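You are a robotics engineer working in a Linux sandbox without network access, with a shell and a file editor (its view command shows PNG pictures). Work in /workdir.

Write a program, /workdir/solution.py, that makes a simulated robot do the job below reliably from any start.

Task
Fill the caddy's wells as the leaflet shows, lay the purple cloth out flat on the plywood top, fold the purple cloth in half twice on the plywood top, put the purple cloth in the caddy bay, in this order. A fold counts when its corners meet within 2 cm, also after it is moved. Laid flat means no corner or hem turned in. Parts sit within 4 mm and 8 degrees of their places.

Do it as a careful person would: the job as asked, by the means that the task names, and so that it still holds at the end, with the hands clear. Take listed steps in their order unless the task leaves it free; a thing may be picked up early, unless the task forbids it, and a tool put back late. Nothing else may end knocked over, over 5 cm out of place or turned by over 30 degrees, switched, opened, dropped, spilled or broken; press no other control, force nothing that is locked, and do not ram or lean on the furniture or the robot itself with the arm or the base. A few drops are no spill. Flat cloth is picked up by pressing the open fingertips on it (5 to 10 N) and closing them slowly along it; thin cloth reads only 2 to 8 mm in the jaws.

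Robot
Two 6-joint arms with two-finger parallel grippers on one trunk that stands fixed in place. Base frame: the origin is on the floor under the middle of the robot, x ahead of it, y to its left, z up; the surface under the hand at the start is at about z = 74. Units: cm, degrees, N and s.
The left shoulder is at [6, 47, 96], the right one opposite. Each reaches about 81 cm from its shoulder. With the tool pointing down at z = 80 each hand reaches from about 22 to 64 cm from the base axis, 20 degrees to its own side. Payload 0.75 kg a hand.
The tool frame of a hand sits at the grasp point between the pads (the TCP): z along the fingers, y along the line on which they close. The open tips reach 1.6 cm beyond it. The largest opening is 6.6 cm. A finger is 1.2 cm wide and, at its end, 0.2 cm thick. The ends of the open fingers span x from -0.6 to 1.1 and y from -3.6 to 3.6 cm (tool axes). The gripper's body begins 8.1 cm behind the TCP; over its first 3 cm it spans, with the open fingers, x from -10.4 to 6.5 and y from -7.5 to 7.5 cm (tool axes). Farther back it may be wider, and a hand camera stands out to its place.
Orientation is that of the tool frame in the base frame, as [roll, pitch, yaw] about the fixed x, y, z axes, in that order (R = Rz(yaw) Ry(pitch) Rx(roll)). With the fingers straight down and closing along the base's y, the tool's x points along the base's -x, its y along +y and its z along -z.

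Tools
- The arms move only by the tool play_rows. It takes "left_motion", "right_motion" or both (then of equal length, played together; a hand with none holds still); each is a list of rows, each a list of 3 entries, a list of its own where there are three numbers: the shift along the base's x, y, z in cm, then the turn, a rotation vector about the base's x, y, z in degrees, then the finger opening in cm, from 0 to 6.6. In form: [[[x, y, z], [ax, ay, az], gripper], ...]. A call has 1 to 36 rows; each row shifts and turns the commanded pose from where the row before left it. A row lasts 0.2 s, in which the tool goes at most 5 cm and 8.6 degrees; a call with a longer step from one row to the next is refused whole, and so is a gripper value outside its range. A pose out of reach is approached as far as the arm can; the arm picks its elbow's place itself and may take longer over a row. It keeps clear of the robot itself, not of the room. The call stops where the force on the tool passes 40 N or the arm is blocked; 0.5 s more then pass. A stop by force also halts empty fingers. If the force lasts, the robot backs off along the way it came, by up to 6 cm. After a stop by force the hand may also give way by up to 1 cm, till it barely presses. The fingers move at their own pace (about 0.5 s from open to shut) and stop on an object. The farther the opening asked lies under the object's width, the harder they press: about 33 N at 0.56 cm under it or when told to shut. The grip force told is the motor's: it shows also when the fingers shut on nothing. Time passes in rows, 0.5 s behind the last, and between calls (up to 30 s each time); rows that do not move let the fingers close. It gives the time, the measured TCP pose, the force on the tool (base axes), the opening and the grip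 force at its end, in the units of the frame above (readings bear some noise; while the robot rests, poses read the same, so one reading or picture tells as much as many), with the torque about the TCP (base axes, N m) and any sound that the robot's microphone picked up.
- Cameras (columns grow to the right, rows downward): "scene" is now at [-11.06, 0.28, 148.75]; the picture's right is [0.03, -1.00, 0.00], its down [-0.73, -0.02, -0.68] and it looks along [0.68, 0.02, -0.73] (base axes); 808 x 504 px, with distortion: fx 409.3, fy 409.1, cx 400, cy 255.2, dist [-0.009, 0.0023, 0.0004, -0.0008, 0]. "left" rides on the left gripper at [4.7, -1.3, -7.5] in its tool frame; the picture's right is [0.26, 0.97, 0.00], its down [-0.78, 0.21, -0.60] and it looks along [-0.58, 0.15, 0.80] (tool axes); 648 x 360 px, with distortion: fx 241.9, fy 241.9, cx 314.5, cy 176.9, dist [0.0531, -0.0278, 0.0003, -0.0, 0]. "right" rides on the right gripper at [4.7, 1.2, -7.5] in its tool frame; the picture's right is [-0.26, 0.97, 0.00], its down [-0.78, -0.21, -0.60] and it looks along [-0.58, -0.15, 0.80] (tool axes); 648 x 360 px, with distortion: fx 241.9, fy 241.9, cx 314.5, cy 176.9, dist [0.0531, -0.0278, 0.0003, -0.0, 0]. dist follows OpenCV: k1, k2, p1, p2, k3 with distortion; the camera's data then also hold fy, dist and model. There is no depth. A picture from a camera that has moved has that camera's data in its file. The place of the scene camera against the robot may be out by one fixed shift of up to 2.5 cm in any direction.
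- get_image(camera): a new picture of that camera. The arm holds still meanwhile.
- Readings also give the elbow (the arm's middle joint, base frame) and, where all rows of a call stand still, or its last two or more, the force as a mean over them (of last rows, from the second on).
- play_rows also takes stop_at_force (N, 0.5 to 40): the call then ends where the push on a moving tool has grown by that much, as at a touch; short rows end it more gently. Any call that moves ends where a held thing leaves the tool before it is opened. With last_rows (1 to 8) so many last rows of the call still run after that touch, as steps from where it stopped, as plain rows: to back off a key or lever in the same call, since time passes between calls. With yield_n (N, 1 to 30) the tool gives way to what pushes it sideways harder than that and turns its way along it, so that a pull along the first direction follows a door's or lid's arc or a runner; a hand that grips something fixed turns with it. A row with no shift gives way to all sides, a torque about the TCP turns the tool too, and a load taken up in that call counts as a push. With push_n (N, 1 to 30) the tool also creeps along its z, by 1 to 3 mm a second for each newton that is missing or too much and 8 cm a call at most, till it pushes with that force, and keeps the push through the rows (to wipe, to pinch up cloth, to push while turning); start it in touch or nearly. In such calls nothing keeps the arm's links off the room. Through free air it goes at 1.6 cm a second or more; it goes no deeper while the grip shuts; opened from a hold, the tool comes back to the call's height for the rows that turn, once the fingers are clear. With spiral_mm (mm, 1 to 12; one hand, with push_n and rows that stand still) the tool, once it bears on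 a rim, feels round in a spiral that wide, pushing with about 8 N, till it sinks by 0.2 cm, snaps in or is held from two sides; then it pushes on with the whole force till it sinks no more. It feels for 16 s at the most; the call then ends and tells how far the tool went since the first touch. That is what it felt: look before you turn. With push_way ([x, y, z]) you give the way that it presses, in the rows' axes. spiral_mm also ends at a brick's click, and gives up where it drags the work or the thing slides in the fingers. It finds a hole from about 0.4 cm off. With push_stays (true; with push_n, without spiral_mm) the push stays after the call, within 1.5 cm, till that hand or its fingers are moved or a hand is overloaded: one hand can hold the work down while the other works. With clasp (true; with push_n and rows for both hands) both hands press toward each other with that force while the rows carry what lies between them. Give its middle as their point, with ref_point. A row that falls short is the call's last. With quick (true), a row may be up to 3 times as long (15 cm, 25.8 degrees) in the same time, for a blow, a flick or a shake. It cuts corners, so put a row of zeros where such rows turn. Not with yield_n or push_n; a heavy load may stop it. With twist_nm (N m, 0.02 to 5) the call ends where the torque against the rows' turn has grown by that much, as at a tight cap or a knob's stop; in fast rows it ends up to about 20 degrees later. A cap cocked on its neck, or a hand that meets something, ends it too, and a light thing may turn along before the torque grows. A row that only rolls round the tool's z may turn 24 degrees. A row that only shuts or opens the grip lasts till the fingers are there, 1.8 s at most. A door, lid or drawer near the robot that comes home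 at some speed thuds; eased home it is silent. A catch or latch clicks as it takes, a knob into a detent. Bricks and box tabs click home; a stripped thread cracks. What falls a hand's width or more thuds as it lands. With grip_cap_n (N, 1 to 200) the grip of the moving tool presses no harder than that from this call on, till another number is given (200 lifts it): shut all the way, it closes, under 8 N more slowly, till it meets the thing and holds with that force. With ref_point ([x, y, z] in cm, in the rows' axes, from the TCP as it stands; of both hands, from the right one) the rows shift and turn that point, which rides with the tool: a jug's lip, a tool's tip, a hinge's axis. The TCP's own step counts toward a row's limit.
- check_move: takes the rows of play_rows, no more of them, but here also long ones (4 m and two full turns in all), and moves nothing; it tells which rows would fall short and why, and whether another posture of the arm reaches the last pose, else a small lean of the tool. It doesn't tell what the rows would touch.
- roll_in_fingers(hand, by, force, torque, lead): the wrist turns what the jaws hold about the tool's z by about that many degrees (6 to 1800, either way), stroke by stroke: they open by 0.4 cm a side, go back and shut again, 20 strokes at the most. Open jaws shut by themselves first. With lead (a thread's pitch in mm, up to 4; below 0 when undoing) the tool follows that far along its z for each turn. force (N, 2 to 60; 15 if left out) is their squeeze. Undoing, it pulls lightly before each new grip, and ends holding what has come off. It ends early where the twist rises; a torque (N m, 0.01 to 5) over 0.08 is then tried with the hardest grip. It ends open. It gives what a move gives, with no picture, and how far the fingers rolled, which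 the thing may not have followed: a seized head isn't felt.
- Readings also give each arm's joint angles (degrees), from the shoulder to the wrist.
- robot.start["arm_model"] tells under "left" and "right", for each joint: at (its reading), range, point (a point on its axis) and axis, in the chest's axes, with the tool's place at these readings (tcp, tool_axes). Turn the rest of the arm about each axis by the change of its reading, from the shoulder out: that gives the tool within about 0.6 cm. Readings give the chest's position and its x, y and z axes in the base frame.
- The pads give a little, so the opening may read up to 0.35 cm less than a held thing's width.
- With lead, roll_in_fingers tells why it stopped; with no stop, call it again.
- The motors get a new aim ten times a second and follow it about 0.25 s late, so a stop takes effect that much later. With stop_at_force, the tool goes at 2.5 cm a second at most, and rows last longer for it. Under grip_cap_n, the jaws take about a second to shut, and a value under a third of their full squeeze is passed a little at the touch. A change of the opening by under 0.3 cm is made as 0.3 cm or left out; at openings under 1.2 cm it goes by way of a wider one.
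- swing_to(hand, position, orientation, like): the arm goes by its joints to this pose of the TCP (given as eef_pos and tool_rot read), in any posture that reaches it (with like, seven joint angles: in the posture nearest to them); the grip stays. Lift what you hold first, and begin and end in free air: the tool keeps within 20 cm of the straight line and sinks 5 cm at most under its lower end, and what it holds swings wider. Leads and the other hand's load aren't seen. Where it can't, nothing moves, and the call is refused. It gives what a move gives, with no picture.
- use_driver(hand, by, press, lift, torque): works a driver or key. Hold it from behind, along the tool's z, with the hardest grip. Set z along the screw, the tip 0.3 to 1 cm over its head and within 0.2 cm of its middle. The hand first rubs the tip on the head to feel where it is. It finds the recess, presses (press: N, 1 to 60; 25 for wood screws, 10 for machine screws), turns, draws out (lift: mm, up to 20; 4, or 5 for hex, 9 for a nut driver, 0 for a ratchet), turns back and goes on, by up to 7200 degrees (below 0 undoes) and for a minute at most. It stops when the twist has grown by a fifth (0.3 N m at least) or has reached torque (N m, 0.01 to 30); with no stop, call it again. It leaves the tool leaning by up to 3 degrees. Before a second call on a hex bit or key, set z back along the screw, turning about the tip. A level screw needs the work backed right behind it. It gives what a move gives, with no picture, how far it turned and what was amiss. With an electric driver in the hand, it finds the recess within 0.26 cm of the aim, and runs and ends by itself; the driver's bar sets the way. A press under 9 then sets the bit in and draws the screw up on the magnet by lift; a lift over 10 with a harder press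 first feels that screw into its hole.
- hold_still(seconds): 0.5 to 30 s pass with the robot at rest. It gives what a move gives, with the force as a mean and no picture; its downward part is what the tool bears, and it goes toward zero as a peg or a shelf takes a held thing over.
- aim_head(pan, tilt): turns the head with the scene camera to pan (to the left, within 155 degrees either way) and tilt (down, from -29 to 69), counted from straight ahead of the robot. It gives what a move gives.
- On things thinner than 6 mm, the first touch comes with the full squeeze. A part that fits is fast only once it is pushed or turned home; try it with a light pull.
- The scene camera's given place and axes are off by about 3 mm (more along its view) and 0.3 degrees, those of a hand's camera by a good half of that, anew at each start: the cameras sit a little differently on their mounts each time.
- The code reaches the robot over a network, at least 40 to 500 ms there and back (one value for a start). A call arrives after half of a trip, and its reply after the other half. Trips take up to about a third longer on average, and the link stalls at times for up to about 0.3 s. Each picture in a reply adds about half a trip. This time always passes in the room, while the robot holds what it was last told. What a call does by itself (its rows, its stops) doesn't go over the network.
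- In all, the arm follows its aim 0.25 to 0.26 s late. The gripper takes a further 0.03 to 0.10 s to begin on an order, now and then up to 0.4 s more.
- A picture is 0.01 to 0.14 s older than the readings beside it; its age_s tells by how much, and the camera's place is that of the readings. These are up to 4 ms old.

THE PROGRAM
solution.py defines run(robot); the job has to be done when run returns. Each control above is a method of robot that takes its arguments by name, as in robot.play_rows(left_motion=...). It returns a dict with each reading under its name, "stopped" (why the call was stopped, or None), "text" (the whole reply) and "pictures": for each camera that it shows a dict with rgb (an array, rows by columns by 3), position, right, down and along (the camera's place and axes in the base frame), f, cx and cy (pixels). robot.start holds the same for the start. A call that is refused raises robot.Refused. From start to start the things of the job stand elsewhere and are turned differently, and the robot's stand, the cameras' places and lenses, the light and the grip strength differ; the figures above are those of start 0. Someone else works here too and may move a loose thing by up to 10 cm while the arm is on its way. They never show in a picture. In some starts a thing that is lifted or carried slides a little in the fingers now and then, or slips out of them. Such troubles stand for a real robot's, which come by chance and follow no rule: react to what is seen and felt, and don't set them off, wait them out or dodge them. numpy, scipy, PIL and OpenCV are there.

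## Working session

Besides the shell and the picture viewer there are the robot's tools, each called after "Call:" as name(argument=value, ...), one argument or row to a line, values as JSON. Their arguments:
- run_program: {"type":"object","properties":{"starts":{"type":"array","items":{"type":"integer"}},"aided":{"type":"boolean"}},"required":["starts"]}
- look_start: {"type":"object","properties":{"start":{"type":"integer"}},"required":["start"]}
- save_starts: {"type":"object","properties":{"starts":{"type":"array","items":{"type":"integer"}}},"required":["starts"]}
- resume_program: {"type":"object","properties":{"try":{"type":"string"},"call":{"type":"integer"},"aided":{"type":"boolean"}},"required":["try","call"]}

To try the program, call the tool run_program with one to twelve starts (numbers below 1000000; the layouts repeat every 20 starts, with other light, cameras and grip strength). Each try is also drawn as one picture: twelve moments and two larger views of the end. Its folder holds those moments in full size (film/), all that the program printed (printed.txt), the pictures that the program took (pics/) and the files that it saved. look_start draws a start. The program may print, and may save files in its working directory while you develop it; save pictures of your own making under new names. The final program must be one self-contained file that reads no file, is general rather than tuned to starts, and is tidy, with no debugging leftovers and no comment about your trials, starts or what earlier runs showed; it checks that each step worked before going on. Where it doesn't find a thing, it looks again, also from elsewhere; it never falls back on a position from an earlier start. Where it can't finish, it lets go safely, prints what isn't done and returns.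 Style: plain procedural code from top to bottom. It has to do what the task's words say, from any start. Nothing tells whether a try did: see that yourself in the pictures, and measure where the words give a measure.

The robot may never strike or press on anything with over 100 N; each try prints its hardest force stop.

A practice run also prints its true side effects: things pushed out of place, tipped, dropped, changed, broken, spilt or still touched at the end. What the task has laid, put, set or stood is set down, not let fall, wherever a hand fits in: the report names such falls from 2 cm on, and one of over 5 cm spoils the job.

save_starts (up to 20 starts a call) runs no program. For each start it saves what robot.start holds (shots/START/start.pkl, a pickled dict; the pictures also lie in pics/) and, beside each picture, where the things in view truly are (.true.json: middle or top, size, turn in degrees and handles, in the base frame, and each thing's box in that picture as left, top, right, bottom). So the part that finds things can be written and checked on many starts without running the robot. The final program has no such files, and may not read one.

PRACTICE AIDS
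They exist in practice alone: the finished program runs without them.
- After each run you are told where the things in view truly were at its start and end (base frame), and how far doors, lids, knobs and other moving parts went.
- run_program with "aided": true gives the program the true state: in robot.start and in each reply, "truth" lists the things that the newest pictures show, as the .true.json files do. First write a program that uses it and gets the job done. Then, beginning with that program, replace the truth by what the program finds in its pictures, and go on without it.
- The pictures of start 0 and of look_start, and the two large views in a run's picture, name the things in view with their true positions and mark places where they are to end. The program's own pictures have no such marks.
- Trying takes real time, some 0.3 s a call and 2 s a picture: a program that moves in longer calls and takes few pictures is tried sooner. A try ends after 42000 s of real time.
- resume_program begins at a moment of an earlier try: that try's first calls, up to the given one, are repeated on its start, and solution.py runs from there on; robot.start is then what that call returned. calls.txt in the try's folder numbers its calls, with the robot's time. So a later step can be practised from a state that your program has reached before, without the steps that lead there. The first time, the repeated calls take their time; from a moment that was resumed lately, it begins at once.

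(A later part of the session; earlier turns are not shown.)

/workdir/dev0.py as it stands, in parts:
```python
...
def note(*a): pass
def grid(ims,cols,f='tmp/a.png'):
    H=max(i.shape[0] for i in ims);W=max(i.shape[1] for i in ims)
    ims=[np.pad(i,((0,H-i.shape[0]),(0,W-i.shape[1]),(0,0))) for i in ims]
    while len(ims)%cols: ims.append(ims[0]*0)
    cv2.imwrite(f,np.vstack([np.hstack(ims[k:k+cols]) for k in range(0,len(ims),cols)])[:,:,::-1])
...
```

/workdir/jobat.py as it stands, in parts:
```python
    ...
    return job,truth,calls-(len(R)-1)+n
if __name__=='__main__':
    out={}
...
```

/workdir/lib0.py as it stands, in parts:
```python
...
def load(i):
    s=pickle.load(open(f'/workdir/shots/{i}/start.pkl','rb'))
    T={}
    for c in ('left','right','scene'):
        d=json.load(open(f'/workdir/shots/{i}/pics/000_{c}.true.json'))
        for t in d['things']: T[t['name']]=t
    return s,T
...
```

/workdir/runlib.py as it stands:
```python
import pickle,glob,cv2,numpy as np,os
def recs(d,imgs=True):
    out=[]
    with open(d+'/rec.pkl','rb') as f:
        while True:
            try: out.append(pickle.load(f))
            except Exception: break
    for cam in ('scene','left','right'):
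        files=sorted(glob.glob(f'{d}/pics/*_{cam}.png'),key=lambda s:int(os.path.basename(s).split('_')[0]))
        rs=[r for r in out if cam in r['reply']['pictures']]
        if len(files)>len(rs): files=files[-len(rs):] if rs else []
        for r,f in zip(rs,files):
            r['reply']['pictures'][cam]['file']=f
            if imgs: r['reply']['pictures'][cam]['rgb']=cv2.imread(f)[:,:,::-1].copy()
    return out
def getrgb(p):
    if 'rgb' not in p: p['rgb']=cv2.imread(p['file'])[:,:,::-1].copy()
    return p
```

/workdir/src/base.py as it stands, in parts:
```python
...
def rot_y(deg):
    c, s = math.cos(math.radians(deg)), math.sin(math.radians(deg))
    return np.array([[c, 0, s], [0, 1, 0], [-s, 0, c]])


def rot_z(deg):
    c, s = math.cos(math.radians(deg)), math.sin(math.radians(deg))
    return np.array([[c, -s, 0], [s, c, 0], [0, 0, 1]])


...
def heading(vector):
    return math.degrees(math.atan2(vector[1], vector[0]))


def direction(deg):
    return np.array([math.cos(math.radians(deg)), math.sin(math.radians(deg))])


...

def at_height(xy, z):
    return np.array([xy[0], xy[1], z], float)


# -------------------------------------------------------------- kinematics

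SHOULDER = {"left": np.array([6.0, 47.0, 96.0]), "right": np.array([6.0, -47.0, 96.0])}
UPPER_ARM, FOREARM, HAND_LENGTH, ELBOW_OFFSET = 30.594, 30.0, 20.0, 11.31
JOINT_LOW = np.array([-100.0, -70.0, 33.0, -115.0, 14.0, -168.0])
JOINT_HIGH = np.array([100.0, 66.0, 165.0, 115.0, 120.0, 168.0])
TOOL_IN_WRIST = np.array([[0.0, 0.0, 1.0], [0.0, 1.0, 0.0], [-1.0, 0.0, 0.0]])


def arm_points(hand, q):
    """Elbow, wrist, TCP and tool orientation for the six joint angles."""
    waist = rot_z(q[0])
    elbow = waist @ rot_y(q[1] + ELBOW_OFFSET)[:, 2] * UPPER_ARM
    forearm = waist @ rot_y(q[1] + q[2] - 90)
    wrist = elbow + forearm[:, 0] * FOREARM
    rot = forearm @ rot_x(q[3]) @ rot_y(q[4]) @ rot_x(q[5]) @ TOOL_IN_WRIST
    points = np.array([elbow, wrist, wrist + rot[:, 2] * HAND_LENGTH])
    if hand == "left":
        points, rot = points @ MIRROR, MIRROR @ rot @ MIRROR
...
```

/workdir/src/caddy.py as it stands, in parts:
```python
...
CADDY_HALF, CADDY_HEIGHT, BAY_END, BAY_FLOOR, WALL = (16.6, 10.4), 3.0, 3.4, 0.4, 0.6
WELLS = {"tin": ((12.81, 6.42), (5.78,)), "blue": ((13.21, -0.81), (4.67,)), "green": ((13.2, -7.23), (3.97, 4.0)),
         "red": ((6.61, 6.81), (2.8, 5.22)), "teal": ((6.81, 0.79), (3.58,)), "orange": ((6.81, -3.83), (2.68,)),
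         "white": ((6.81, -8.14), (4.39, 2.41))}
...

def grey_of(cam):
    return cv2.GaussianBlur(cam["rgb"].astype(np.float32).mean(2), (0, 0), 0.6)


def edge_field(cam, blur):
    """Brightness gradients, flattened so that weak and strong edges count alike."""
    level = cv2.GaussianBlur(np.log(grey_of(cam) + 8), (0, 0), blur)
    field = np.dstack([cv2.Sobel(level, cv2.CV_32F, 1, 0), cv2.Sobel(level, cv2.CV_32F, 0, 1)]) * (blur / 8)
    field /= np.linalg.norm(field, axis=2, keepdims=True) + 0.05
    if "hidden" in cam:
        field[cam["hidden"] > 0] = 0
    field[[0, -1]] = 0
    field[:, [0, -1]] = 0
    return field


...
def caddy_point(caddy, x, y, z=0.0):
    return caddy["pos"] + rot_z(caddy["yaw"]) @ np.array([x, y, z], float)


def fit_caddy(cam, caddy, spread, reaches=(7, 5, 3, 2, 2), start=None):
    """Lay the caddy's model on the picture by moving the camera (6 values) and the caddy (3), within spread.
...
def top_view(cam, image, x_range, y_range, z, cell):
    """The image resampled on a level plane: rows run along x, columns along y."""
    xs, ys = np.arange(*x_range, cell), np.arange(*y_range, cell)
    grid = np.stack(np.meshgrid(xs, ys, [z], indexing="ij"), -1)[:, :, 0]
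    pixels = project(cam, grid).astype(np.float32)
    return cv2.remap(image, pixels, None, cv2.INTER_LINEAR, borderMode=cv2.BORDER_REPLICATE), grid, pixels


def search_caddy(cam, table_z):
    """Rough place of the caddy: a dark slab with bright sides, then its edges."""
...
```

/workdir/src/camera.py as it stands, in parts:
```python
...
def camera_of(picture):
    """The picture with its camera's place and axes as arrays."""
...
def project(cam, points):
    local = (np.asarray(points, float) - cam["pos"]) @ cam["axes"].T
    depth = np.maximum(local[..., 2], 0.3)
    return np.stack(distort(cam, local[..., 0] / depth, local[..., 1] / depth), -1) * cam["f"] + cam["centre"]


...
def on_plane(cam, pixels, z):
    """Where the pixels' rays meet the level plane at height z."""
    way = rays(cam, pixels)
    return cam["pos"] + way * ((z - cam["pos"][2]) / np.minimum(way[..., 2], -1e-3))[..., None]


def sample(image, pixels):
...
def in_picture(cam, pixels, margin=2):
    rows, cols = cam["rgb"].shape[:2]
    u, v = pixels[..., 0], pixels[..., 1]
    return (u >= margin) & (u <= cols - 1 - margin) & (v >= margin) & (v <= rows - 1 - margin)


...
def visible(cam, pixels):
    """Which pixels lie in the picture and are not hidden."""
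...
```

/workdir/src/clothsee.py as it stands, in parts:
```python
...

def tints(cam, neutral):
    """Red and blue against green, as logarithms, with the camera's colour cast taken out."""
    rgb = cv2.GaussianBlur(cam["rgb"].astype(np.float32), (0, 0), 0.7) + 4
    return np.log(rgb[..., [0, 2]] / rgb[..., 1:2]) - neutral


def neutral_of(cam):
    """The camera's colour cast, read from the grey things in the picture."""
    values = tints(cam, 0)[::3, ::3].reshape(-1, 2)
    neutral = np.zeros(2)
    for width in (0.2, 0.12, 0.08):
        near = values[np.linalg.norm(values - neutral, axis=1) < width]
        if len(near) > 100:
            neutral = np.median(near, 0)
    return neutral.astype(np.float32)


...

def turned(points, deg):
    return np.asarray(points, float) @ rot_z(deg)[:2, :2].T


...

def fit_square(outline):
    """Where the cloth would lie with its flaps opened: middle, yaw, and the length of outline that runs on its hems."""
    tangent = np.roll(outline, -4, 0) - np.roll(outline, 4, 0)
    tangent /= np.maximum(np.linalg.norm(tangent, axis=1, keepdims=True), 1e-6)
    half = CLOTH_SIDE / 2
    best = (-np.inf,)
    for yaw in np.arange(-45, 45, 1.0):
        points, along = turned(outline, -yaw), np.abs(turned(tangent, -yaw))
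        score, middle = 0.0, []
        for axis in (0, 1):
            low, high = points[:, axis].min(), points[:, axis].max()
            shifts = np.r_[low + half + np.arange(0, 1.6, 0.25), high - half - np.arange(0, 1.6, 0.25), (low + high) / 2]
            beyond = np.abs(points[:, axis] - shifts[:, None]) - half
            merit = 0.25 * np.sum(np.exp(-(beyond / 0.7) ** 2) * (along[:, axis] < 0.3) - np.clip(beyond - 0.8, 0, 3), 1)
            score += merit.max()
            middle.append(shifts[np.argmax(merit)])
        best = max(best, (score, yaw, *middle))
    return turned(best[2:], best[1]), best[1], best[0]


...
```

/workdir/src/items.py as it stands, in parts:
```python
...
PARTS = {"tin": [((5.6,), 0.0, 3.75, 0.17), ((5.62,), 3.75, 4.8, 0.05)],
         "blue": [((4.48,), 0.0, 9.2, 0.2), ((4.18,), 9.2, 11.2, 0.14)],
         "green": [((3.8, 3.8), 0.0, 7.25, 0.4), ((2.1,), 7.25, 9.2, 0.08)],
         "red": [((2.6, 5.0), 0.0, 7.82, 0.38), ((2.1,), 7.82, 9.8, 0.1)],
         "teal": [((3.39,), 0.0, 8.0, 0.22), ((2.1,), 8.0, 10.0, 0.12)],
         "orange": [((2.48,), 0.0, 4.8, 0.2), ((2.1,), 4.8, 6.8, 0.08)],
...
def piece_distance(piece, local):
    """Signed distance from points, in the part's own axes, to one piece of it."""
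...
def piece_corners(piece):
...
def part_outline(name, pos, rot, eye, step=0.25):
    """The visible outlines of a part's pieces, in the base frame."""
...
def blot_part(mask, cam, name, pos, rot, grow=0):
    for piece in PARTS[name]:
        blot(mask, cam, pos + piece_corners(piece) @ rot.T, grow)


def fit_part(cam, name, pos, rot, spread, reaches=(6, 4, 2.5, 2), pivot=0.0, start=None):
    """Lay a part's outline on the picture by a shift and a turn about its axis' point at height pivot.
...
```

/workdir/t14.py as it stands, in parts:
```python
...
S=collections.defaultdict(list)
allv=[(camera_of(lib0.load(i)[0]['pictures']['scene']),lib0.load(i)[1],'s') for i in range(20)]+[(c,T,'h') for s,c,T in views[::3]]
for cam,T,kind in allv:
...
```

View /workdir/tmp/a.png

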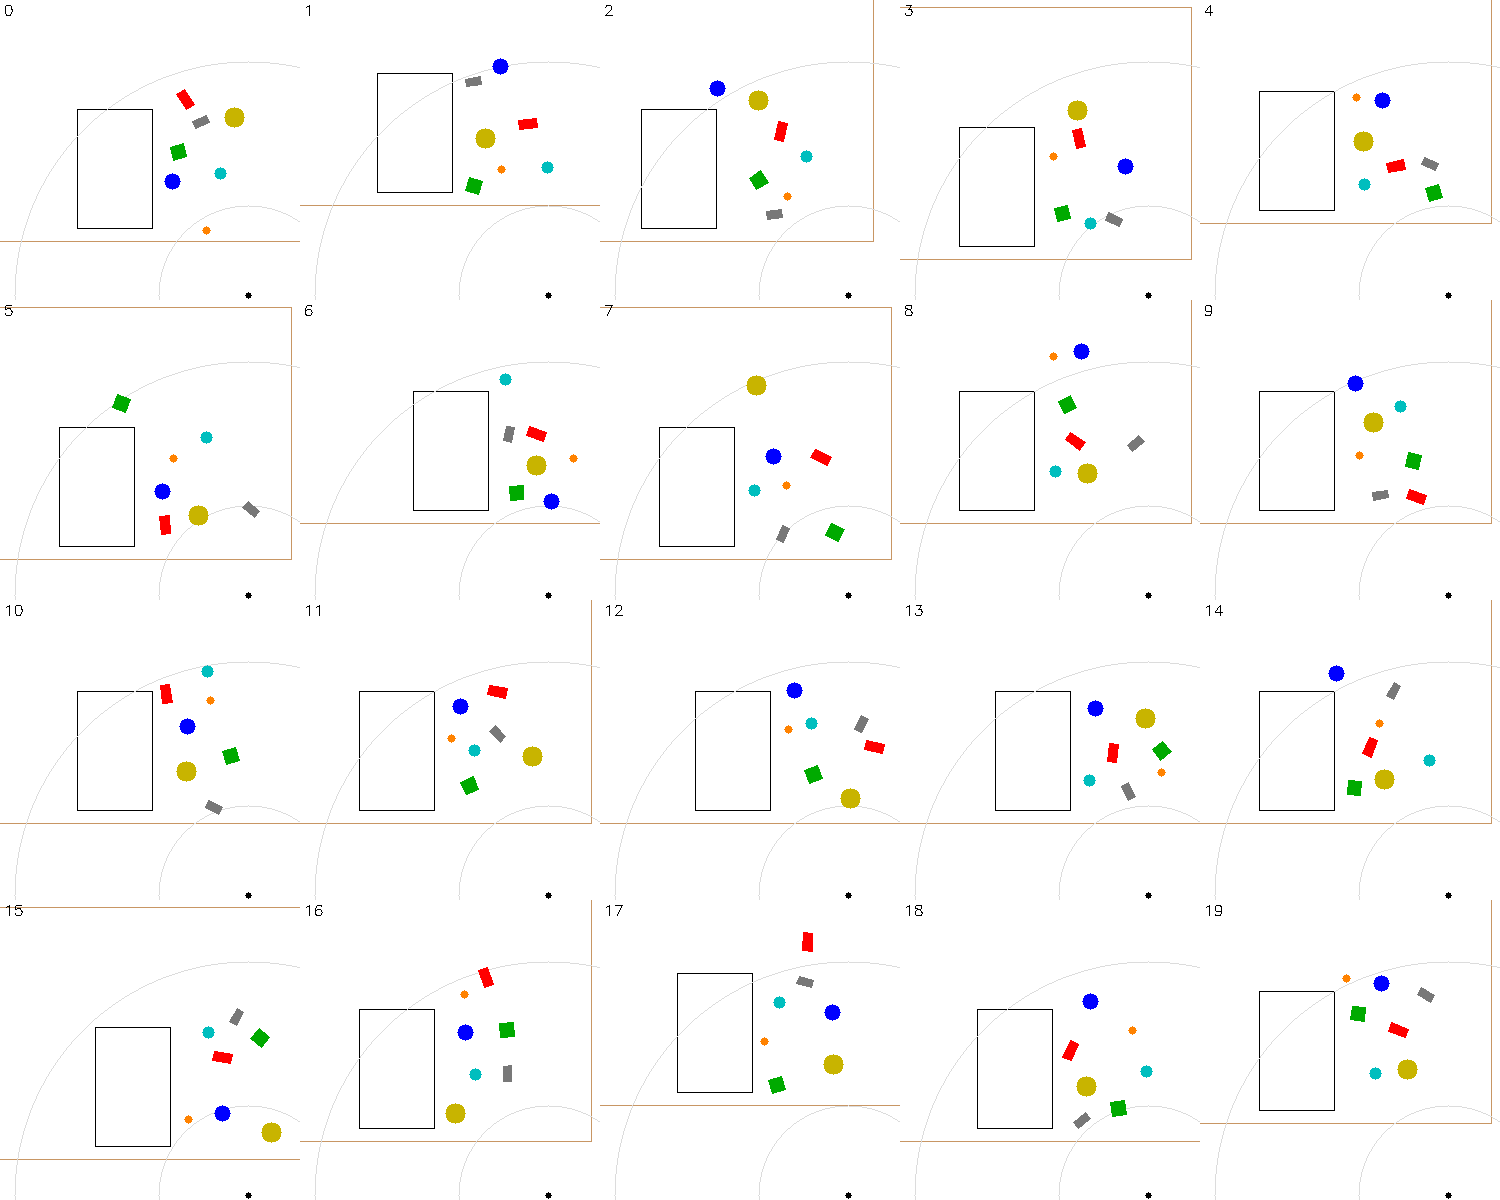

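```bash
cd /workdir; cat > src/colours.py <<'E'


# ----------------------------------------------------------------- colours

# Tints are red and blue against green, as logarithms, counted from grey; a hue is the tint's direction.
WOOD_TINT = np.array([0.17, -0.30], np.float32)
WOOD, DARK, PALE, UNSEEN, PURPLE = range(5)
HUES = {"blue": (100, 157, 0.3), "teal": (157, 199, 0.3), "green": (199, 255, 0.3),
        "tin": (255, 292, 0.68), "orange": (292, 327, 0.68), "red": (327, 380, 0.5)}
COLOUR = {name: PURPLE + 1 + k for k, name in enumerate(HUES)}


def tints(cam, neutral):
    rgb = cv2.GaussianBlur(cam["rgb"].astype(np.float32), (0, 0), 0.7) + 4
    return np.log(rgb[..., [0, 2]] / rgb[..., 1:2]) - neutral


def grey_of(cam):
    return cv2.GaussianBlur(cam["rgb"].astype(np.float32).mean(2), (0, 0), 0.6)


def light_of(cam):
    """The camera's colour cast and the top's brightness, both read from the wood in the picture."""
    values, levels = tints(cam, WOOD_TINT)[::3, ::3].reshape(-1, 2), grey_of(cam)[::3, ::3].ravel()
    cast, level = np.zeros(2, np.float32), np.median(levels)
    for width in (0.2, 0.16, 0.12, 0.08):
        near = (np.linalg.norm(values - cast, axis=1) < width) & (levels > 30)
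        if near.sum() > 100:
            cast, level = np.median(values[near], 0), np.median(levels[near])
    return cast, float(level)


def colour_classes(cam):
    """Each pixel as wood, dark, pale, purple, or the colour of one of the parts."""
    cast, level = cam["light"]
    tint, brightness = tints(cam, cast), grey_of(cam) / level
    hue = np.degrees(np.arctan2(tint[..., 1], tint[..., 0]))
    strength = np.linalg.norm(tint, axis=2)
    classes = np.where(tint @ WOOD_TINT > 0.55 * WOOD_TINT @ WOOD_TINT, WOOD, PALE).astype(np.uint8)
    classes[(brightness < 0.25) | ((brightness < 0.55) & (classes == PALE))] = DARK
    classes[(hue > 20) & (hue < 100) & (strength > 0.3) & (brightness > 0.15)] = PURPLE
    for name, (first, last, least) in HUES.items():
        classes[((hue - first) % 360 < last - first) & (strength > least) & (brightness > 0.12)] = COLOUR[name]
    if "hidden" in cam:
        classes[cam["hidden"] > 0] = UNSEEN
    return classes
E
python3 - <<'E'
import re
s=open('/workdir/src/caddy.py').read()
a=s.index('def grey_of');b=s.index('def edge_field')
open('/workdir/src/caddy.py','w').write(s[:a]+s[b:])
s=open('/workdir/src/clothsee.py').read()
a=s.index('def tints');b=s.index('def neutral_of')
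open('/workdir/src/clothsee.py','w').write(s[:a]+s[b:])
E
echo "base camera colours caddy items motion calib clothsee" > src/ORDER
cat > t16.py <<'E'
from dev0 import *
PAL=np.array([(150,110,60),(0,0,0),(255,255,255),(120,120,120),(200,0,255),(0,0,255),(0,220,220),(0,200,0),(255,255,0),(255,130,0),(255,0,0)],np.uint8)
import glob
if __name__=='__main__':
    ims=[]
    for s in (2,5,8):
        R=recs('runs/010_start%d'%s,False);p=[r for r in R[1:] if 'scene' in r['reply']['pictures']][1]['reply']['pictures']['scene']
        cam=camera_of(getrgb(p));cam['light']=light_of(cam);print(cam['light'],neutral_of(cam))
        ims+=[cam['rgb'][60:440,60:],PAL[colour_classes(cam)][60:440,60:]]
    grid(ims,2)
    for i in range(20):
        s,T=lib0.load(i)
        print(i,[(light_of(camera_of(p))[0].round(2).tolist(),int(light_of(camera_of(p))[1]),neutral_of(camera_of(p)).round(2).tolist()) for p in s['pictures'].values()].__str__().replace('999999','')[:0],end='')
        for p in s['pictures'].values():
            c=camera_of(p);l=light_of(c);print('  ',l[0],int(l[1]),neutral_of(c),end='')
        print()
E
python3 t16.py
```

```text
(array([ 0.04, -0.04], dtype=float32), 119.13041687011719) [ 0.03 -0.02]
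(array([ 0.03, -0.01], dtype=float32), 96.43869018554688) [0.02 0.01]
(array([ 0.06, -0.03], dtype=float32), 117.21661376953125) [ 0.05 -0.02]
0    [0.02 0.02] 80 [0.01 0.04]   [0.01 0.05] 130 [0.03 0.01]   [0.01 0.06] 114 [0.03 0.05]
1    [-0.03 -0.  ] 112 [-0.03  0.01]   [ 0.01 -0.02] 120 [ 0.01 -0.02]   [-0.03  0.01] 121 [-0.01 -0.01]
2    [ 0.04 -0.03] 114 [ 0.03 -0.02]   [ 0.04 -0.03] 130 [ 0.04 -0.03]   [ 0.01 -0.01] 118 [ 0.01 -0.02]
3    [0.03 0.01] 100 [0.02 0.05]   [-0.01  0.07] 148 [0.   0.03]   [0.02 0.02] 110 [0.03 0.01]
4    [-0.06  0.19] 78 [ 0.11 -0.11]   [ 0.04 -0.09] 132 [ 0.04 -0.09]   [ 0.06 -0.11] 114 [ 0.08 -0.12]
5    [ 0.03 -0.  ] 91 [0.02 0.01]   [0.03 0.01] 118 [ 0.05 -0.01]   [ 0.04 -0.01] 110 [ 0.05 -0.02]
6    [ 0.03 -0.05] 122 [ 0.02 -0.02]   [ 0.05 -0.05] 114 [ 0.07 -0.07]   [ 0.04 -0.06] 119 [ 0.06 -0.08]
7    [ 0.02 -0.04] 110 [0.01 0.  ]   [ 0.02 -0.05] 130 [ 0.04 -0.09]   [ 0.01 -0.01] 128 [ 0.02 -0.04]
8    [ 0.06 -0.03] 112 [ 0.05 -0.01]   [ 0.07 -0.01] 124 [ 0.06 -0.01]   [0.02 0.  ] 131 [ 0.03 -0.02]
9    [ 0.06 -0.04] 108 [ 0.05 -0.01]   [ 0.05 -0.05] 150 [ 0.05 -0.04]   [ 0.   -0.02] 109 [ 0.01 -0.03]
10    [ 0.03 -0.08] 116 [ 0.03 -0.06]   [ 0.07 -0.09] 134 [ 0.09 -0.12]   [0.03 0.01] 122 [0.04 0.02]
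11    [ 0.03 -0.05] 115 [ 0.03 -0.04]   [ 0.   -0.04] 131 [ 0.   -0.04]   [ 0.04 -0.05] 129 [ 0.06 -0.07]
12    [ 0.02 -0.03] 100 [0.01 0.01]   [-0.01  0.  ] 116 [ 0.01 -0.03]   [ 0.03 -0.04] 104 [ 0.04 -0.05]
13    [-0.02  0.04] 129 [-0.03  0.09]   [-0.02  0.05] 137 [0.   0.01]   [ 0.03 -0.  ] 133 [ 0.04 -0.02]
14    [-0.01  0.03] 137 [-0.01  0.03]   [-0.02  0.03] 143 [-0.02  0.03]   [-0.01  0.02] 138 [ 0.01 -0.01]
15    [ 0.02 -0.05] 115 [ 0.02 -0.03]   [-0.01 -0.01] 113 [ 0.01 -0.03]   [-0.01 -0.02] 106 [ 0.   -0.04]
16    [ 0.05 -0.05] 108 [ 0.04 -0.03]   [0.04 0.  ] 127 [ 0.06 -0.03]   [ 0.06 -0.03] 121 [ 0.08 -0.05]
17    [ 0.03 -0.01] 97 [0.03 0.  ]   [-0.07  0.24] 144 [ 0.1  -0.06]   [0.   0.04] 114 [0.02 0.02]
18    [0.   0.02] 110 [-0.02  0.07]   [ 0.06 -0.01] 110 [ 0.07 -0.03]   [0.04 0.01] 124 [ 0.05 -0.  ]
19    [ 0.04 -0.05] 126 [ 0.03 -0.02]   [ 0.06 -0.05] 153 [ 0.06 -0.05]   [ 0.04 -0.05] 116 [ 0.05 -0.06]
```

View /workdir/tmp/a.png

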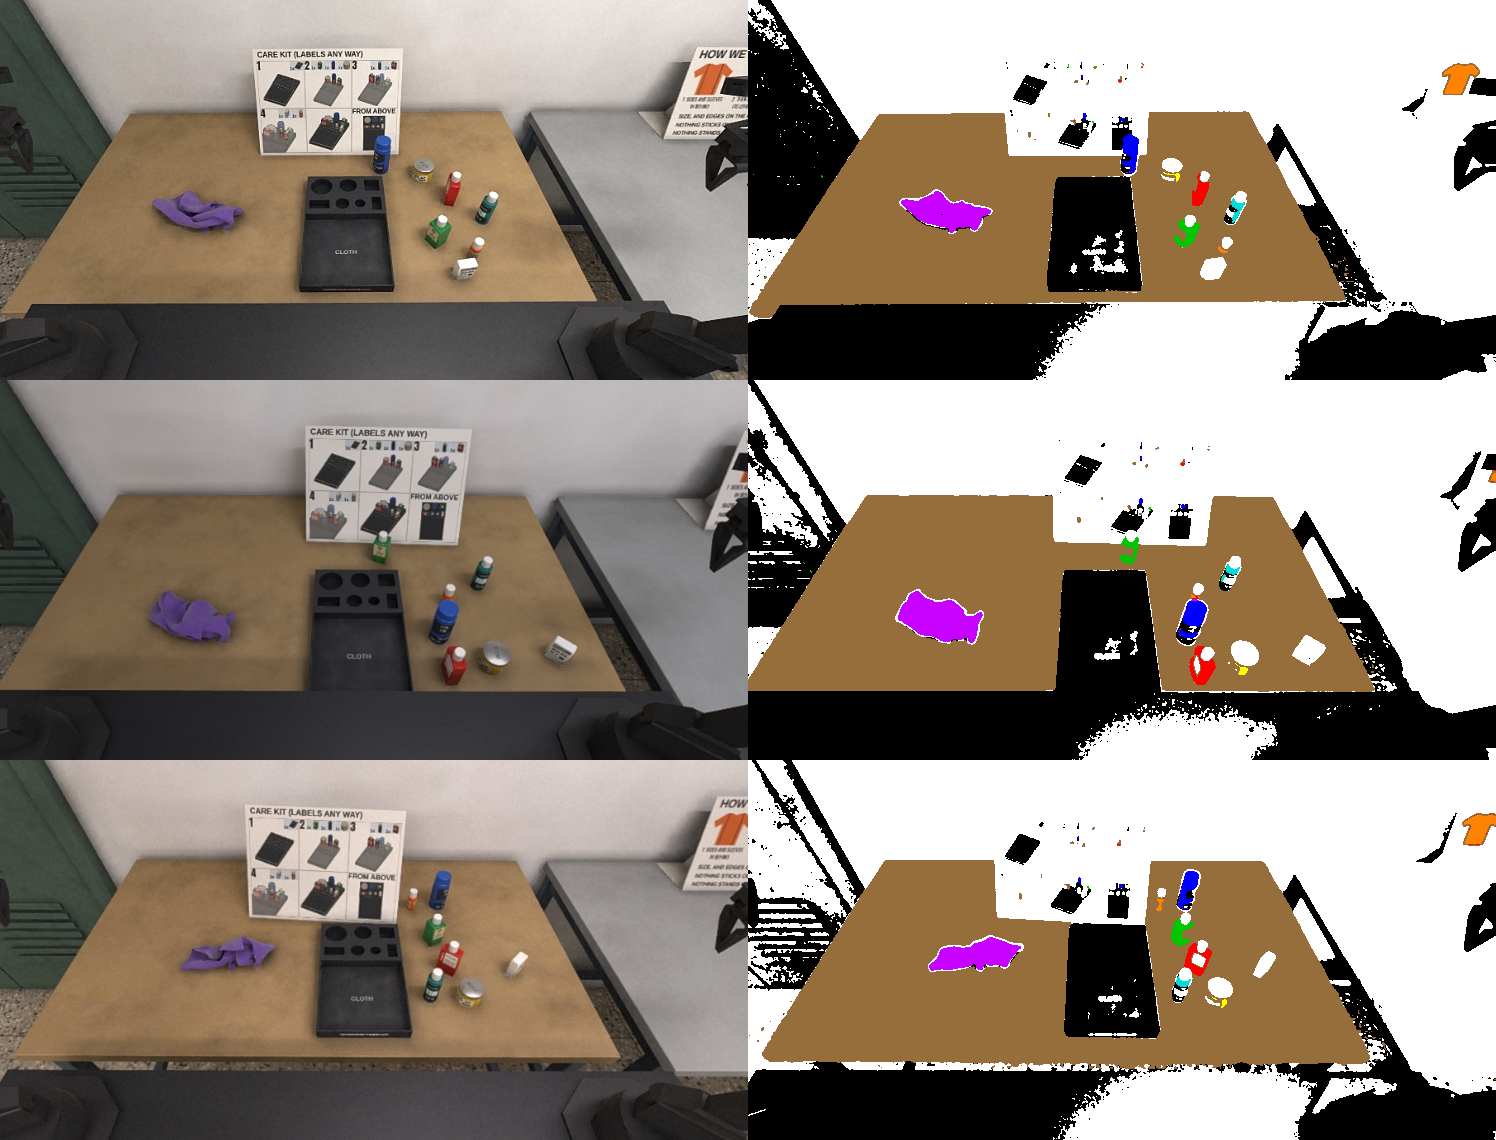

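```bash
cd /workdir; python3 - <<'E'
s=open('/workdir/src/colours.py').read()
a=s.index('def light_of');b=s.index('def colour_classes')
s=s[:a]+'''def light_of(cam, points):
    """The camera's colour cast and the top's brightness, read from the wood at these points; None if too few show it."""
    pixels = project(cam, points)
    pixels = pixels[visible(cam, pixels) & ((points - cam["pos"]) @ cam["axes"][2] > 3)]
    if len(pixels) < 60:
        return None
    values, levels = sample(tints(cam, WOOD_TINT), pixels), sample(grey_of(cam), pixels)
    near = (np.linalg.norm(values, axis=1) < 0.28) & (levels > 0.6 * np.percentile(levels, 80))
    return (np.median(values[near], 0), float(np.median(levels[near]))) if near.sum() >= 40 else None


'''+s[b:]
s=s.replace("brightness < 0.55","brightness < 0.66")
open('/workdir/src/colours.py','w').write(s)
s=open('/workdir/src/base.py').read()
s=s.replace('''def at_height(xy, z):
    return np.array([xy[0], xy[1], z], float)
''','''def at_height(xy, z):
    return np.array([xy[0], xy[1], z], float)


def turned(points, deg):
    return np.asarray(points, float) @ rot_z(deg)[:2, :2].T


def box_corners(middle, yaw, size):
    return middle + turned(np.array([[1, 1], [-1, 1], [-1, -1], [1, -1]]) * np.asarray(size) / 2, yaw)


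def lattice(*ranges):
    """All combinations of the given coordinates, one point to a row."""
    return np.stack(np.meshgrid(*ranges, indexing="ij"), -1).reshape(-1, len(ranges)).astype(float)


def box_distance(points, low, high):
    """Signed distance from points to the box between two corners."""
    gaps = np.maximum(np.subtract(low, points), np.subtract(points, high))
    return np.linalg.norm(np.maximum(gaps, 0), axis=-1) + np.minimum(gaps.max(-1), 0)
''')
open('/workdir/src/base.py','w').write(s)
s=open('/workdir/src/clothsee.py').read()
a=s.index('def turned');b=s.index('def fit_square')
open('/workdir/src/clothsee.py','w').write(s[:a]+s[b:])
E
cat > src/room.py <<'E'


# ------------------------------------------- the top and what stands on it

LEAFLET_HEIGHT, LEAFLET_LEAN = 26.0, 20.0
PLATFORM = ((-40.0, -80.0, 0.0), (20.0, 80.0, 83.0))


def beside_caddy(job):
    """Points of the top that lie to both sides of the caddy."""
    local = lattice(np.arange(-8, 17), np.r_[-28:-12, 13:29], [0])
    return job["caddy"]["pos"] + local @ rot_z(job["caddy"]["yaw"]).T


def largest_patch(mask):
    count, labels, stats, _ = cv2.connectedComponentsWithStats(mask.astype(np.uint8))
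    return labels == 1 + np.argmax(stats[1:, cv2.CC_STAT_AREA]) if count > 1 else labels > 0


def find_top(job, cam):
    """The corners of the visible top, anticlockwise, and the two ends of the leaflet's foot."""
    cell, first = 0.5, np.array([10.0, -90.0])
    classes = colour_classes(cam)
    wood, _, pixels = top_view(cam, (classes == WOOD) * np.float32(1), (first[0], 120), (first[1], 100), job["table"], cell)
    wood = cv2.morphologyEx(((wood > 0.5) & in_picture(cam, pixels)).astype(np.uint8), cv2.MORPH_OPEN, np.ones((9, 9)))
    count, labels, stats, _ = cv2.connectedComponentsWithStats(wood)
    areas = stats[:, cv2.CC_STAT_AREA] * (np.arange(count) > 0)
    if areas.max() * cell ** 2 < 1000:
        return False
    cells = np.argwhere((areas > 0.15 * areas.max())[labels]).astype(np.int32)
    hull = cv2.approxPolyDP(cv2.convexHull(cells), 2.0, True)[:, 0]
    job["top"] = first + cell * hull
    inside = cv2.erode(cv2.fillConvexPoly(np.zeros_like(wood), hull[:, ::-1], 1), np.ones((7, 7)))
    pale = cv2.remap((classes == PALE) * np.uint8(1), pixels, None, cv2.INTER_NEAREST) & inside
    sheet = largest_patch(cv2.morphologyEx(pale, cv2.MORPH_OPEN, np.ones((3, 3))))
    columns = np.flatnonzero(sheet.any(0))
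    job["leaflet"] = None
    if sheet.sum() * cell ** 2 > 150:
        foot = first + cell * np.c_[np.argmax(sheet[:, columns], 0), columns]
        agreeing = [np.abs(turned(foot - point, -yaw)[:, 0]) < 0.7 for point in foot[::3] for yaw in range(-40, 41, 2)]
        line = np.polyfit(*foot[max(agreeing, key=np.sum)].T[::-1], 1)
        ends = foot[np.abs(np.polyval(line, foot[:, 1]) - foot[:, 0]) < 8][[0, -1], 1]
        job["leaflet"] = np.c_[np.polyval(line, ends), ends]
    return True


def inside_top(job, points):
    """How far inside the top's edges the points lie."""
    sides = np.roll(job["top"], -1, 0) - job["top"]
    inward = turned(sides / np.linalg.norm(sides, axis=1, keepdims=True), 90)
    return np.min(points[..., :2] @ inward.T - np.sum(inward * job["top"], 1), axis=-1)


def leaflet_distance(job, points):
    """Distance to the leaflet, which leans back from its foot."""
    if job["leaflet"] is None:
        return np.full(points.shape[:-1], np.inf)
    right, left = job["leaflet"]
    local = (points - at_height(right, job["table"])) @ rot_z(heading(left - right) - 90)
    local[..., 0] -= np.clip(local[..., 2], 0, LEAFLET_HEIGHT) * math.tan(math.radians(LEAFLET_LEAN))
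    return box_distance(local, (0, -0.5, -5), (22, np.linalg.norm(left - right) + 0.5, LEAFLET_HEIGHT))


def caddy_local(job, points):
    return (points - job["caddy"]["pos"]) @ rot_z(job["caddy"]["yaw"])


def bay_distance(local):
    return box_distance(local, (WALL - CADDY_HALF[0], WALL - CADDY_HALF[1], BAY_FLOOR), (BAY_END, CADDY_HALF[1] - WALL, 50))


def caddy_distance(job, points):
    local = caddy_local(job, points)
    return np.maximum(box_distance(local, (-CADDY_HALF[0], -CADDY_HALF[1], -5), (*CADDY_HALF, CADDY_HEIGHT)),
                      -bay_distance(local))


def well_pose(job, name):
    return caddy_point(job["caddy"], *WELLS[name][0], BAY_FLOOR), rot_z(job["caddy"]["yaw"])


def part_poses(job, without=None):
    """Where each part that is known stands or lies."""
    poses = job["loose"] | {name: well_pose(job, name) for name in job["seated"]}
    return {name: pose for name, pose in poses.items() if name != without}


def part_distance(name, pos, rot, points):
    local = (points - pos) @ rot
    return np.min([piece_distance(piece, local) for piece in PARTS[name]], 0)


def clearance(job, points, without=None):
    """The distance from each point to the nearest thing, the top and the caddy left out."""
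    points = np.asarray(points, np.float32)
    least = np.minimum(leaflet_distance(job, points) - 0.7, box_distance(points, *PLATFORM) - 0.5)
    for name, (pos, rot) in part_poses(job, without).items():
        middle = pos + rot[:, 2] * PARTS[name][-1][2] / 2
        near = np.sum((points - middle.astype(np.float32)) ** 2, -1) < 10.0 ** 2
        least[near] = np.minimum(least[near], part_distance(name, pos, rot, points[near]))
    return np.minimum(least, 4.0)


def ground_clearance(job, points):
    return np.minimum(points[..., 2] - job["table"], caddy_distance(job, points))


# A finger at several depths along the tool's z: the span of its x, and its thickness.
FINGER_SECTIONS = [(1.6, 0.1, 1.1, 0.25), (0.6, -0.3, 1.3, 0.55), (-0.5, -0.6, 1.5, 0.9), (-1.7, -0.6, 1.8, 1.3),
                   (-3.0, -0.6, 2.1, 1.75), (-4.5, -0.6, 2.7, 2.3), (-6.3, -1.2, 2.9, 2.7)]
BODY_POINTS = np.vstack([
    lattice([-3, 0, 3], np.linspace(-7.5, 7.5, 9), [-8.1]), lattice([-3, 3], [-7.5, -4, 4, 7.5], [-11]),
    lattice([-3.5, 3.5], [-3.5, 0, 3.5], [-15, -20]),
    *[lattice([x], [-2.6, 0, 2.6], [z]) for x, z in ((3.7, -7.6), (5.6, -6.4), (6.6, -8.3), (6.0, -10.5))],
    *[lattice([x], [-2.8, 0, 2.8], [z]) for x, z in ((-5.5, -9), (-8, -8.5), (-10.4, -9.3), (-13, -11), (-16, -12.5), (-16, -15))]])


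def hand_points(opening):
    """Points on the hand's surface, in the tool's axes."""
    finger = np.vstack([lattice(np.linspace(low, high, 3), [opening / 2, opening / 2 + thickness], [z])
                        for z, low, high, thickness in FINGER_SECTIONS])
    return np.vstack([finger, finger * [1, -1, 1], BODY_POINTS])
E
cat > src/partsee.py <<'E'


# -------------------------------------------------------- seeing the parts

SEARCH_ORDER = ("blue", "red", "teal", "green", "orange", "tin", "white")
SEARCH_CELL, SEARCH_LAYERS = 0.5, np.arange(0.5, 11.2, 1.0)


def part_symmetry(name):
    """The least turn about its axis that leaves the part's shape as it is; 0 for a round one."""
    size = PARTS[name][0][0]
    return 0 if len(size) == 1 else 90 if size[0] == size[1] else 180


def resting_poses(name, lying):
    """The ways a part can stand or lie: the offset of its foot from the spot under its middle, and its turn."""
    size, length = PARTS[name][0][0], PARTS[name][-1][2]
    if not lying:
        return [(np.zeros(3), rot_z(yaw)) for yaw in range(0, max(part_symmetry(name), 1), 15)]
    rolls = [(0, size[0]), (90, size[-1])][:1 + (part_symmetry(name) == 180)]
    return [(at_height(-direction(yaw) * length / 2, thickness / 2), rot_z(yaw) @ rot_y(90) @ rot_z(roll))
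            for roll, thickness in rolls for yaw in range(0, 360 if len(PARTS[name]) > 1 else 180, 15)]


def class_merits(name, piece):
    """How much a pixel of each class speaks for this piece of the part."""
    merits = np.full(PURPLE + 1 + len(HUES), 0.3, np.float32)
    merits[[WOOD, PURPLE]] = 0.0
    if name == "white" or (piece == 1 and name != "blue"):
        merits[[PALE, DARK]] = 1.0, 0.25
    else:
        merits[[PALE, COLOUR[name]]] = 0.5 if name == "tin" else 0.35, 2.0
    return merits


def search_view(job, cam):
    """The picture's colour classes, with the pale things that are not on the open top counted as unseen."""
    classes = colour_classes(cam)
    rows, cols = classes.shape
    pixels = lattice(np.arange(1.5, rows, 4), np.arange(1.5, cols, 4))[:, ::-1]
    points = on_plane(cam, pixels, job["table"])
    off = inside_top(job, points) < 0
    for share in (0.0, 0.08, 0.16, 0.24):
        off |= leaflet_distance(job, points + share * (cam["pos"] - points)) < 0.5
    off = cv2.resize(off.reshape(len(np.arange(1.5, rows, 4)), -1).astype(np.uint8), (cols, rows), interpolation=cv2.INTER_NEAREST)
    classes[(off > 0) & (classes == PALE)] = UNSEEN
    return classes


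def class_volume(cam, classes, points):
    """The class that the picture shows at each point of space; -1 where the point is not in it."""
    pixels = project(cam, points)
    seen = visible(cam, pixels) & ((points - cam["pos"]) @ cam["axes"][2] > 3)
    u, v = np.where(seen[:, None], pixels, 0).round().astype(int).T
    return np.where(seen, classes[v, u], -1).astype(np.int8)


def best_resting_pose(job, name, volumes, xs, ys, lying):
    """Where the part's pieces cover their colours best in all views: score, foot and turn."""
    seen = np.sum([volume >= 0 for volume in volumes], 0)
    fields = [(sum(np.r_[class_merits(name, k), 0][volume] for volume in volumes) + 0.1) / (seen + 0.4)
              for k in range(len(PARTS[name]))]
    fields = [field.astype(np.float32).reshape(len(SEARCH_LAYERS), len(xs), len(ys)) for field in fields]
    span = np.arange(-6, 6.1, SEARCH_CELL) if lying else np.arange(-3, 3.1, SEARCH_CELL)
    voxels = lattice(SEARCH_LAYERS, span, span)[:, [1, 2, 0]].reshape(len(SEARCH_LAYERS), len(span), len(span), 3)
    spots = lattice(xs, ys, [job["table"] + 0.5])
    free = ((inside_top(job, spots) > -1) & (clearance(job, spots, name) > 0.3)).reshape(len(xs), len(ys))
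    best = (-np.inf,)
    for offset, rot in resting_poses(name, lying):
        score = 0
        shares = (1.0,) if len(fields) == 1 else (0.75, 0.25)
        for field, piece, share in zip(fields, PARTS[name], shares):
            solid = np.clip(0.5 - piece_distance(piece, (voxels - offset) @ rot) / SEARCH_CELL, 0, 1).astype(np.float32)
            score += sum(cv2.filter2D(layer, -1, kernel, borderType=cv2.BORDER_CONSTANT)
                         for layer, kernel in zip(field, solid) if kernel.any()) * share / solid.sum()
        i, j = np.unravel_index(np.argmax(score * free), score.shape)
        if score[i, j] > best[0]:
            best = (float(score[i, j]), np.array([xs[i], ys[j], job["table"]]) + offset, rot)
    return best


def ground_at(job, pos):
    in_bay = bay_distance(caddy_local(job, at_height(pos, job["table"] + 1.0))) < 0
    return job["table"] + BAY_FLOOR * in_bay


def colour_share(cam, name, pos, rot):
    """How much of the part's visible outline is filled with its own colour, and how much with anything but wood."""
    mask = np.zeros(cam["rgb"].shape[:2], np.uint8)
    blot_part(mask, cam, name, pos, rot)
    classes = colour_classes(cam)[cv2.erode(mask, np.ones((3, 3))) > 0]
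    classes = classes[classes != UNSEEN]
    if len(classes) < 25:
        return 0.0, 0.0
    return float(np.mean(classes == COLOUR.get(name, PALE))), float(np.mean(classes != WOOD))


def behind_others(job, cam, name, pos):
    """The camera with the parts that stand nearer to it than pos marked as hiding what is behind them."""
    hidden = cam["hidden"].copy() if "hidden" in cam else np.zeros(cam["rgb"].shape[:2], np.uint8)
    for other, (other_pos, other_rot) in part_poses(job, name).items():
        if np.linalg.norm((other_pos - cam["pos"])[:2]) < np.linalg.norm((pos - cam["pos"])[:2]):
            blot_part(hidden, cam, other, other_pos, other_rot, 2)
    return dict(cam, hidden=hidden)


def refine_part(job, cam, name, pos, rot, doubt):
    """The pose of a resting part, thought to be within doubt cm of the given one; None if the picture doesn't bear it out."""
    cam = behind_others(job, cam, name, pos)
    length = PARTS[name][-1][2]
    middle = pos + rot[:, 2] * length / 2
    lowest = min(np.min(piece_corners(piece) @ rot[2]) for piece in PARTS[name])
    pos = at_height(pos, ground_at(job, middle) - lowest)
    scale = cam["f"][0] / np.linalg.norm(middle - cam["pos"])
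    reach = float(np.clip(doubt * scale, 3, 14))
    turnable = part_symmetry(name) > 0 or rot[2, 2] < 0.5
    best = (0, 0.0, None)
    for turn in (0, -14, 14, -28, 28) if turnable and doubt > 0.6 else (0,):
        *pose, count, share = fit_part(cam, name, pos, rot, [doubt, doubt, 0.15, 0.3, 0.3, 12 if turnable else 1e-3],
                                       (reach, 0.6 * reach + 1, 0.3 * reach + 1.5, 2.5, 2), length / 2, [0] * 5 + [turn])
        best = max(best, (count, share, tuple(pose)), key=lambda fit: fit[1])
    own, filled = colour_share(cam, name, *best[2])
    note("refine", name, best[2][0], heading(best[2][1][:, 0]), best[:2], own, filled)
    return best[2] if best[0] >= 25 and best[1] > 0.5 and own > (0.5 if name == "white" else 0.06) and filled > 0.55 else None


def search_parts(job, cams, names):
    """Find these parts anew, anywhere on the top, from several pictures at once."""
    xs, ys = (np.arange(low, high, SEARCH_CELL) for low, high in zip(job["top"].min(0) - 2, job["top"].max(0) + 2))
    points = lattice(job["table"] + SEARCH_LAYERS, xs, ys)[:, [1, 2, 0]]
    views = [search_view(job, cam) for cam in cams]
    for name in names:
        job["loose"].pop(name, None)
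        job["seated"].discard(name)
    for name in [name for name in SEARCH_ORDER if name in names]:
        for cam, classes in zip(cams, views):
            known = np.zeros_like(classes)
            for other, pose in part_poses(job).items():
                blot_part(known, cam, other, *pose, 1)
            classes[(known > 0) & (classes == PALE)] = UNSEEN
        volumes = [class_volume(cam, classes, points) for cam, classes in zip(cams, views)]
        found = [best_resting_pose(job, name, volumes, xs, ys, lying) for lying in (False, True)]
        note("search", name, [(round(f[0], 2), f[1].round(1)) for f in found])
        score, pos, rot = found[found[1][0] > 1.08 * found[0][0]]
        if score > 0.5:
            job["loose"][name] = (pos, rot)
E
echo "base camera colours caddy items room partsee motion calib clothsee" > src/ORDER
cat > t17.py <<'E'
from dev0 import *
NAMES={'wax tin':'tin','pocket lube can':'blue','tyre sealant bottle':'green','chrome polish bottle':'red','visor spray bottle':'teal','touch-up paint bottle':'orange','spare bulb case':'white'}
def scene_job(pic):
    job={'table':74.,'loose':{},'seated':set()};cam=camera_of(pic)
    cam,job['caddy'],_,n,sh=fit_caddy(cam,search_caddy(cam,74.),[.01,.01,1.5,.3,.3,.01,3,3,5],(4,3,2,2))
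    cam['light']=light_of(cam,beside_caddy(job));find_top(job,cam);return job,cam
def draw(job,cam):
    im=cam['rgb'].copy();P=lambda p:project(cam,np.c_[p,np.full(len(p),74.)]).round().astype(np.int32)
    if cam.get('hand') is None and 'hidden' not in cam:
        cv2.polylines(im,[P(job['top'])],True,(255,0,0));cv2.polylines(im,[P(job['leaflet'])],False,(0,255,0))
    for n,(p,r) in part_poses(job).items():
        for u in project(cam,part_outline(n,p,r,cam['pos'],.4)[:,:3]): cv2.circle(im,tuple(u.round().astype(int).tolist()),0,(255,0,255),-1)
    return im
if __name__=='__main__':
    ims=[]
    for s in range(12):
        R=recs('runs/010_start%d'%s,False);p=[r for r in R[1:] if 'scene' in r['reply']['pictures']][1]['reply']['pictures']['scene']
        job,cam=scene_job(getrgb(p));T=lib0.load(s)[1];bay=np.array(T['caddy bay']['top']);sh=job['caddy']['pos']-bay-[6.4,0,-.4]
        t=time.time();search_parts(job,[cam],PARTS);t=time.time()-t
        print(s,(job['top']-bay[:2]-sh[:2]).round(0).tolist(),inside_top(job,bay).round(1),(job['leaflet']-bay[:2]-sh[:2]).round(1).tolist(),round(t,1))
        print('    ',[(n,round(float(np.linalg.norm((job['loose'][n][0]-sh-T[k]['centre'])[:2])),1),'L'*int(job['loose'][n][1][2,2]<.5)) if n in job['loose'] else (n,None) for k,n in NAMES.items()])
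        ims.append(draw(job,cam)[60:420,250:750])
    grid(ims,3)
E
python3 t17.py
```

```text
0 [[57.0, 74.0], [-12.0, 75.0], [-12.0, -55.0], [57.0, -55.0]] 11.9 [[36.3, -12.5], [30.9, 32.5]] 7.3
     [('tin', 0.2, ''), ('blue', 1.3, ''), ('green', 1.9, ''), ('red', 0.3, ''), ('teal', 0.9, ''), ('orange', 0.2, ''), ('white', 1.2, '')]
1 [[57.0, -55.0], [58.0, -37.0], [56.0, 74.0], [-14.0, 75.0], [-16.0, 73.0], [-16.0, -54.0], [-14.0, -56.0]] 16.3 [[27.8, -20.8], [26.0, 27.7]] 7.3
     [('tin', 0.3, ''), ('blue', 1.3, ''), ('green', 0.6, ''), ('red', 1.1, ''), ('teal', 0.6, ''), ('orange', None), ('white', 0.1, '')]
2 [[56.0, 75.0], [-15.0, 75.0], [-12.0, -55.0], [57.0, -54.0]] 13.4 [[35.0, -9.0], [35.1, 27.5]] 6.4
     [('tin', 0.4, ''), ('blue', 1.9, ''), ('green', 0.4, ''), ('red', 0.4, ''), ('teal', 0.7, ''), ('orange', 0.9, ''), ('white', 54.8, '')]
3 [[57.0, 74.0], [-8.0, 74.0], [-6.0, -56.0], [57.0, -54.0]] 5.2 [[34.8, -16.2], [29.1, 28.8]] 5.6
     [('tin', None), ('blue', 0.7, ''), ('green', 0.1, ''), ('red', 1.1, ''), ('teal', 0.5, ''), ('orange', 0.4, ''), ('white', 0.7, '')]
4 [[58.0, 75.0], [-14.0, 75.0], [-16.0, 3.0], [-15.0, -55.0], [57.0, -54.0]] 16.5 [[35.4, -25.4], [31.3, 19.1]] 7.1
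     [('tin', 0.1, ''), ('blue', 2.1, 'L'), ('green', 0.5, ''), ('red', 1.0, ''), ('teal', 0.1, ''), ('orange', 1.1, ''), ('white', 0.2, '')]
5 [[57.0, 75.0], [-7.0, 75.0], [-7.0, -55.0], [56.0, -54.0]] 7.6 [[36.1, -6.2], [36.3, 14.3]] 5.8
     [('tin', 41.5, ''), ('blue', 1.7, ''), ('green', 0.5, ''), ('red', 1.0, ''), ('teal', 0.3, ''), ('orange', None), ('white', 48.6, '')]
6 [[58.0, 75.0], [-14.0, 75.0], [-16.0, -36.0], [-15.0, -55.0], [56.0, -54.0]] 16.5 [[34.6, -21.7], [31.5, 25.3]] 6.3
     [('tin', 0.2, ''), ('blue', 0.9, ''), ('green', 0.7, ''), ('red', 1.5, ''), ('teal', 0.3, ''), ('orange', 0.5, ''), ('white', 0.2, '')]
7 [[57.0, -54.0], [57.0, 74.0], [-8.0, 75.0], [-8.0, -54.0], [-7.0, -56.0]] 7.6 [[28.1, -10.1], [31.6, 34.4]] 6.0
     [('tin', None), ('blue', 1.0, ''), ('green', 1.0, ''), ('red', 0.3, ''), ('teal', 0.5, ''), ('orange', 0.1, ''), ('white', 1.2, '')]
8 [[57.0, 75.0], [-15.0, 75.0], [-17.0, -1.0], [-16.0, -53.0], [-15.0, -55.0], [56.0, -54.0]] 17.6 [[25.9, -12.3], [28.6, 33.2]] 6.7
     [('tin', None), ('blue', 0.9, ''), ('green', 0.3, ''), ('red', 0.1, ''), ('teal', 0.1, ''), ('orange', 0.4, ''), ('white', 0.4, '')]
9 [[57.0, 75.0], [-15.0, 75.0], [-16.0, 72.0], [-16.0, -54.0], [36.0, -55.0], [57.0, -54.0]] 15.6 [[28.6, -11.9], [32.4, 33.1]] 6.7
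     [('tin', 0.4, ''), ('blue', 1.6, 'L'), ('green', 0.7, ''), ('red', 1.3, ''), ('teal', 0.3, ''), ('orange', 0.3, ''), ('white', 0.4, '')]
10 [[57.0, 74.0], [-15.0, 75.0], [-16.0, -54.0], [-15.0, -55.0], [56.0, -54.0]] 16.0 [[29.2, -19.3], [34.9, 26.7]] 7.3
     [('tin', 0.1, ''), ('blue', 1.1, ''), ('green', 0.8, ''), ('red', 1.5, ''), ('teal', 1.3, 'L'), ('orange', None), ('white', 0.4, '')]
11 [[56.0, 75.0], [-15.0, 75.0], [-17.0, 2.0], [-15.0, -55.0], [57.0, -54.0]] 16.1 [[36.5, -34.4], [31.8, 10.1]] 7.0
     [('tin', 0.3, ''), ('blue', 0.6, ''), ('green', 0.4, ''), ('red', 1.5, ''), ('teal', 0.7, ''), ('orange', 0.1, ''), ('white', 0.3, '')]
```

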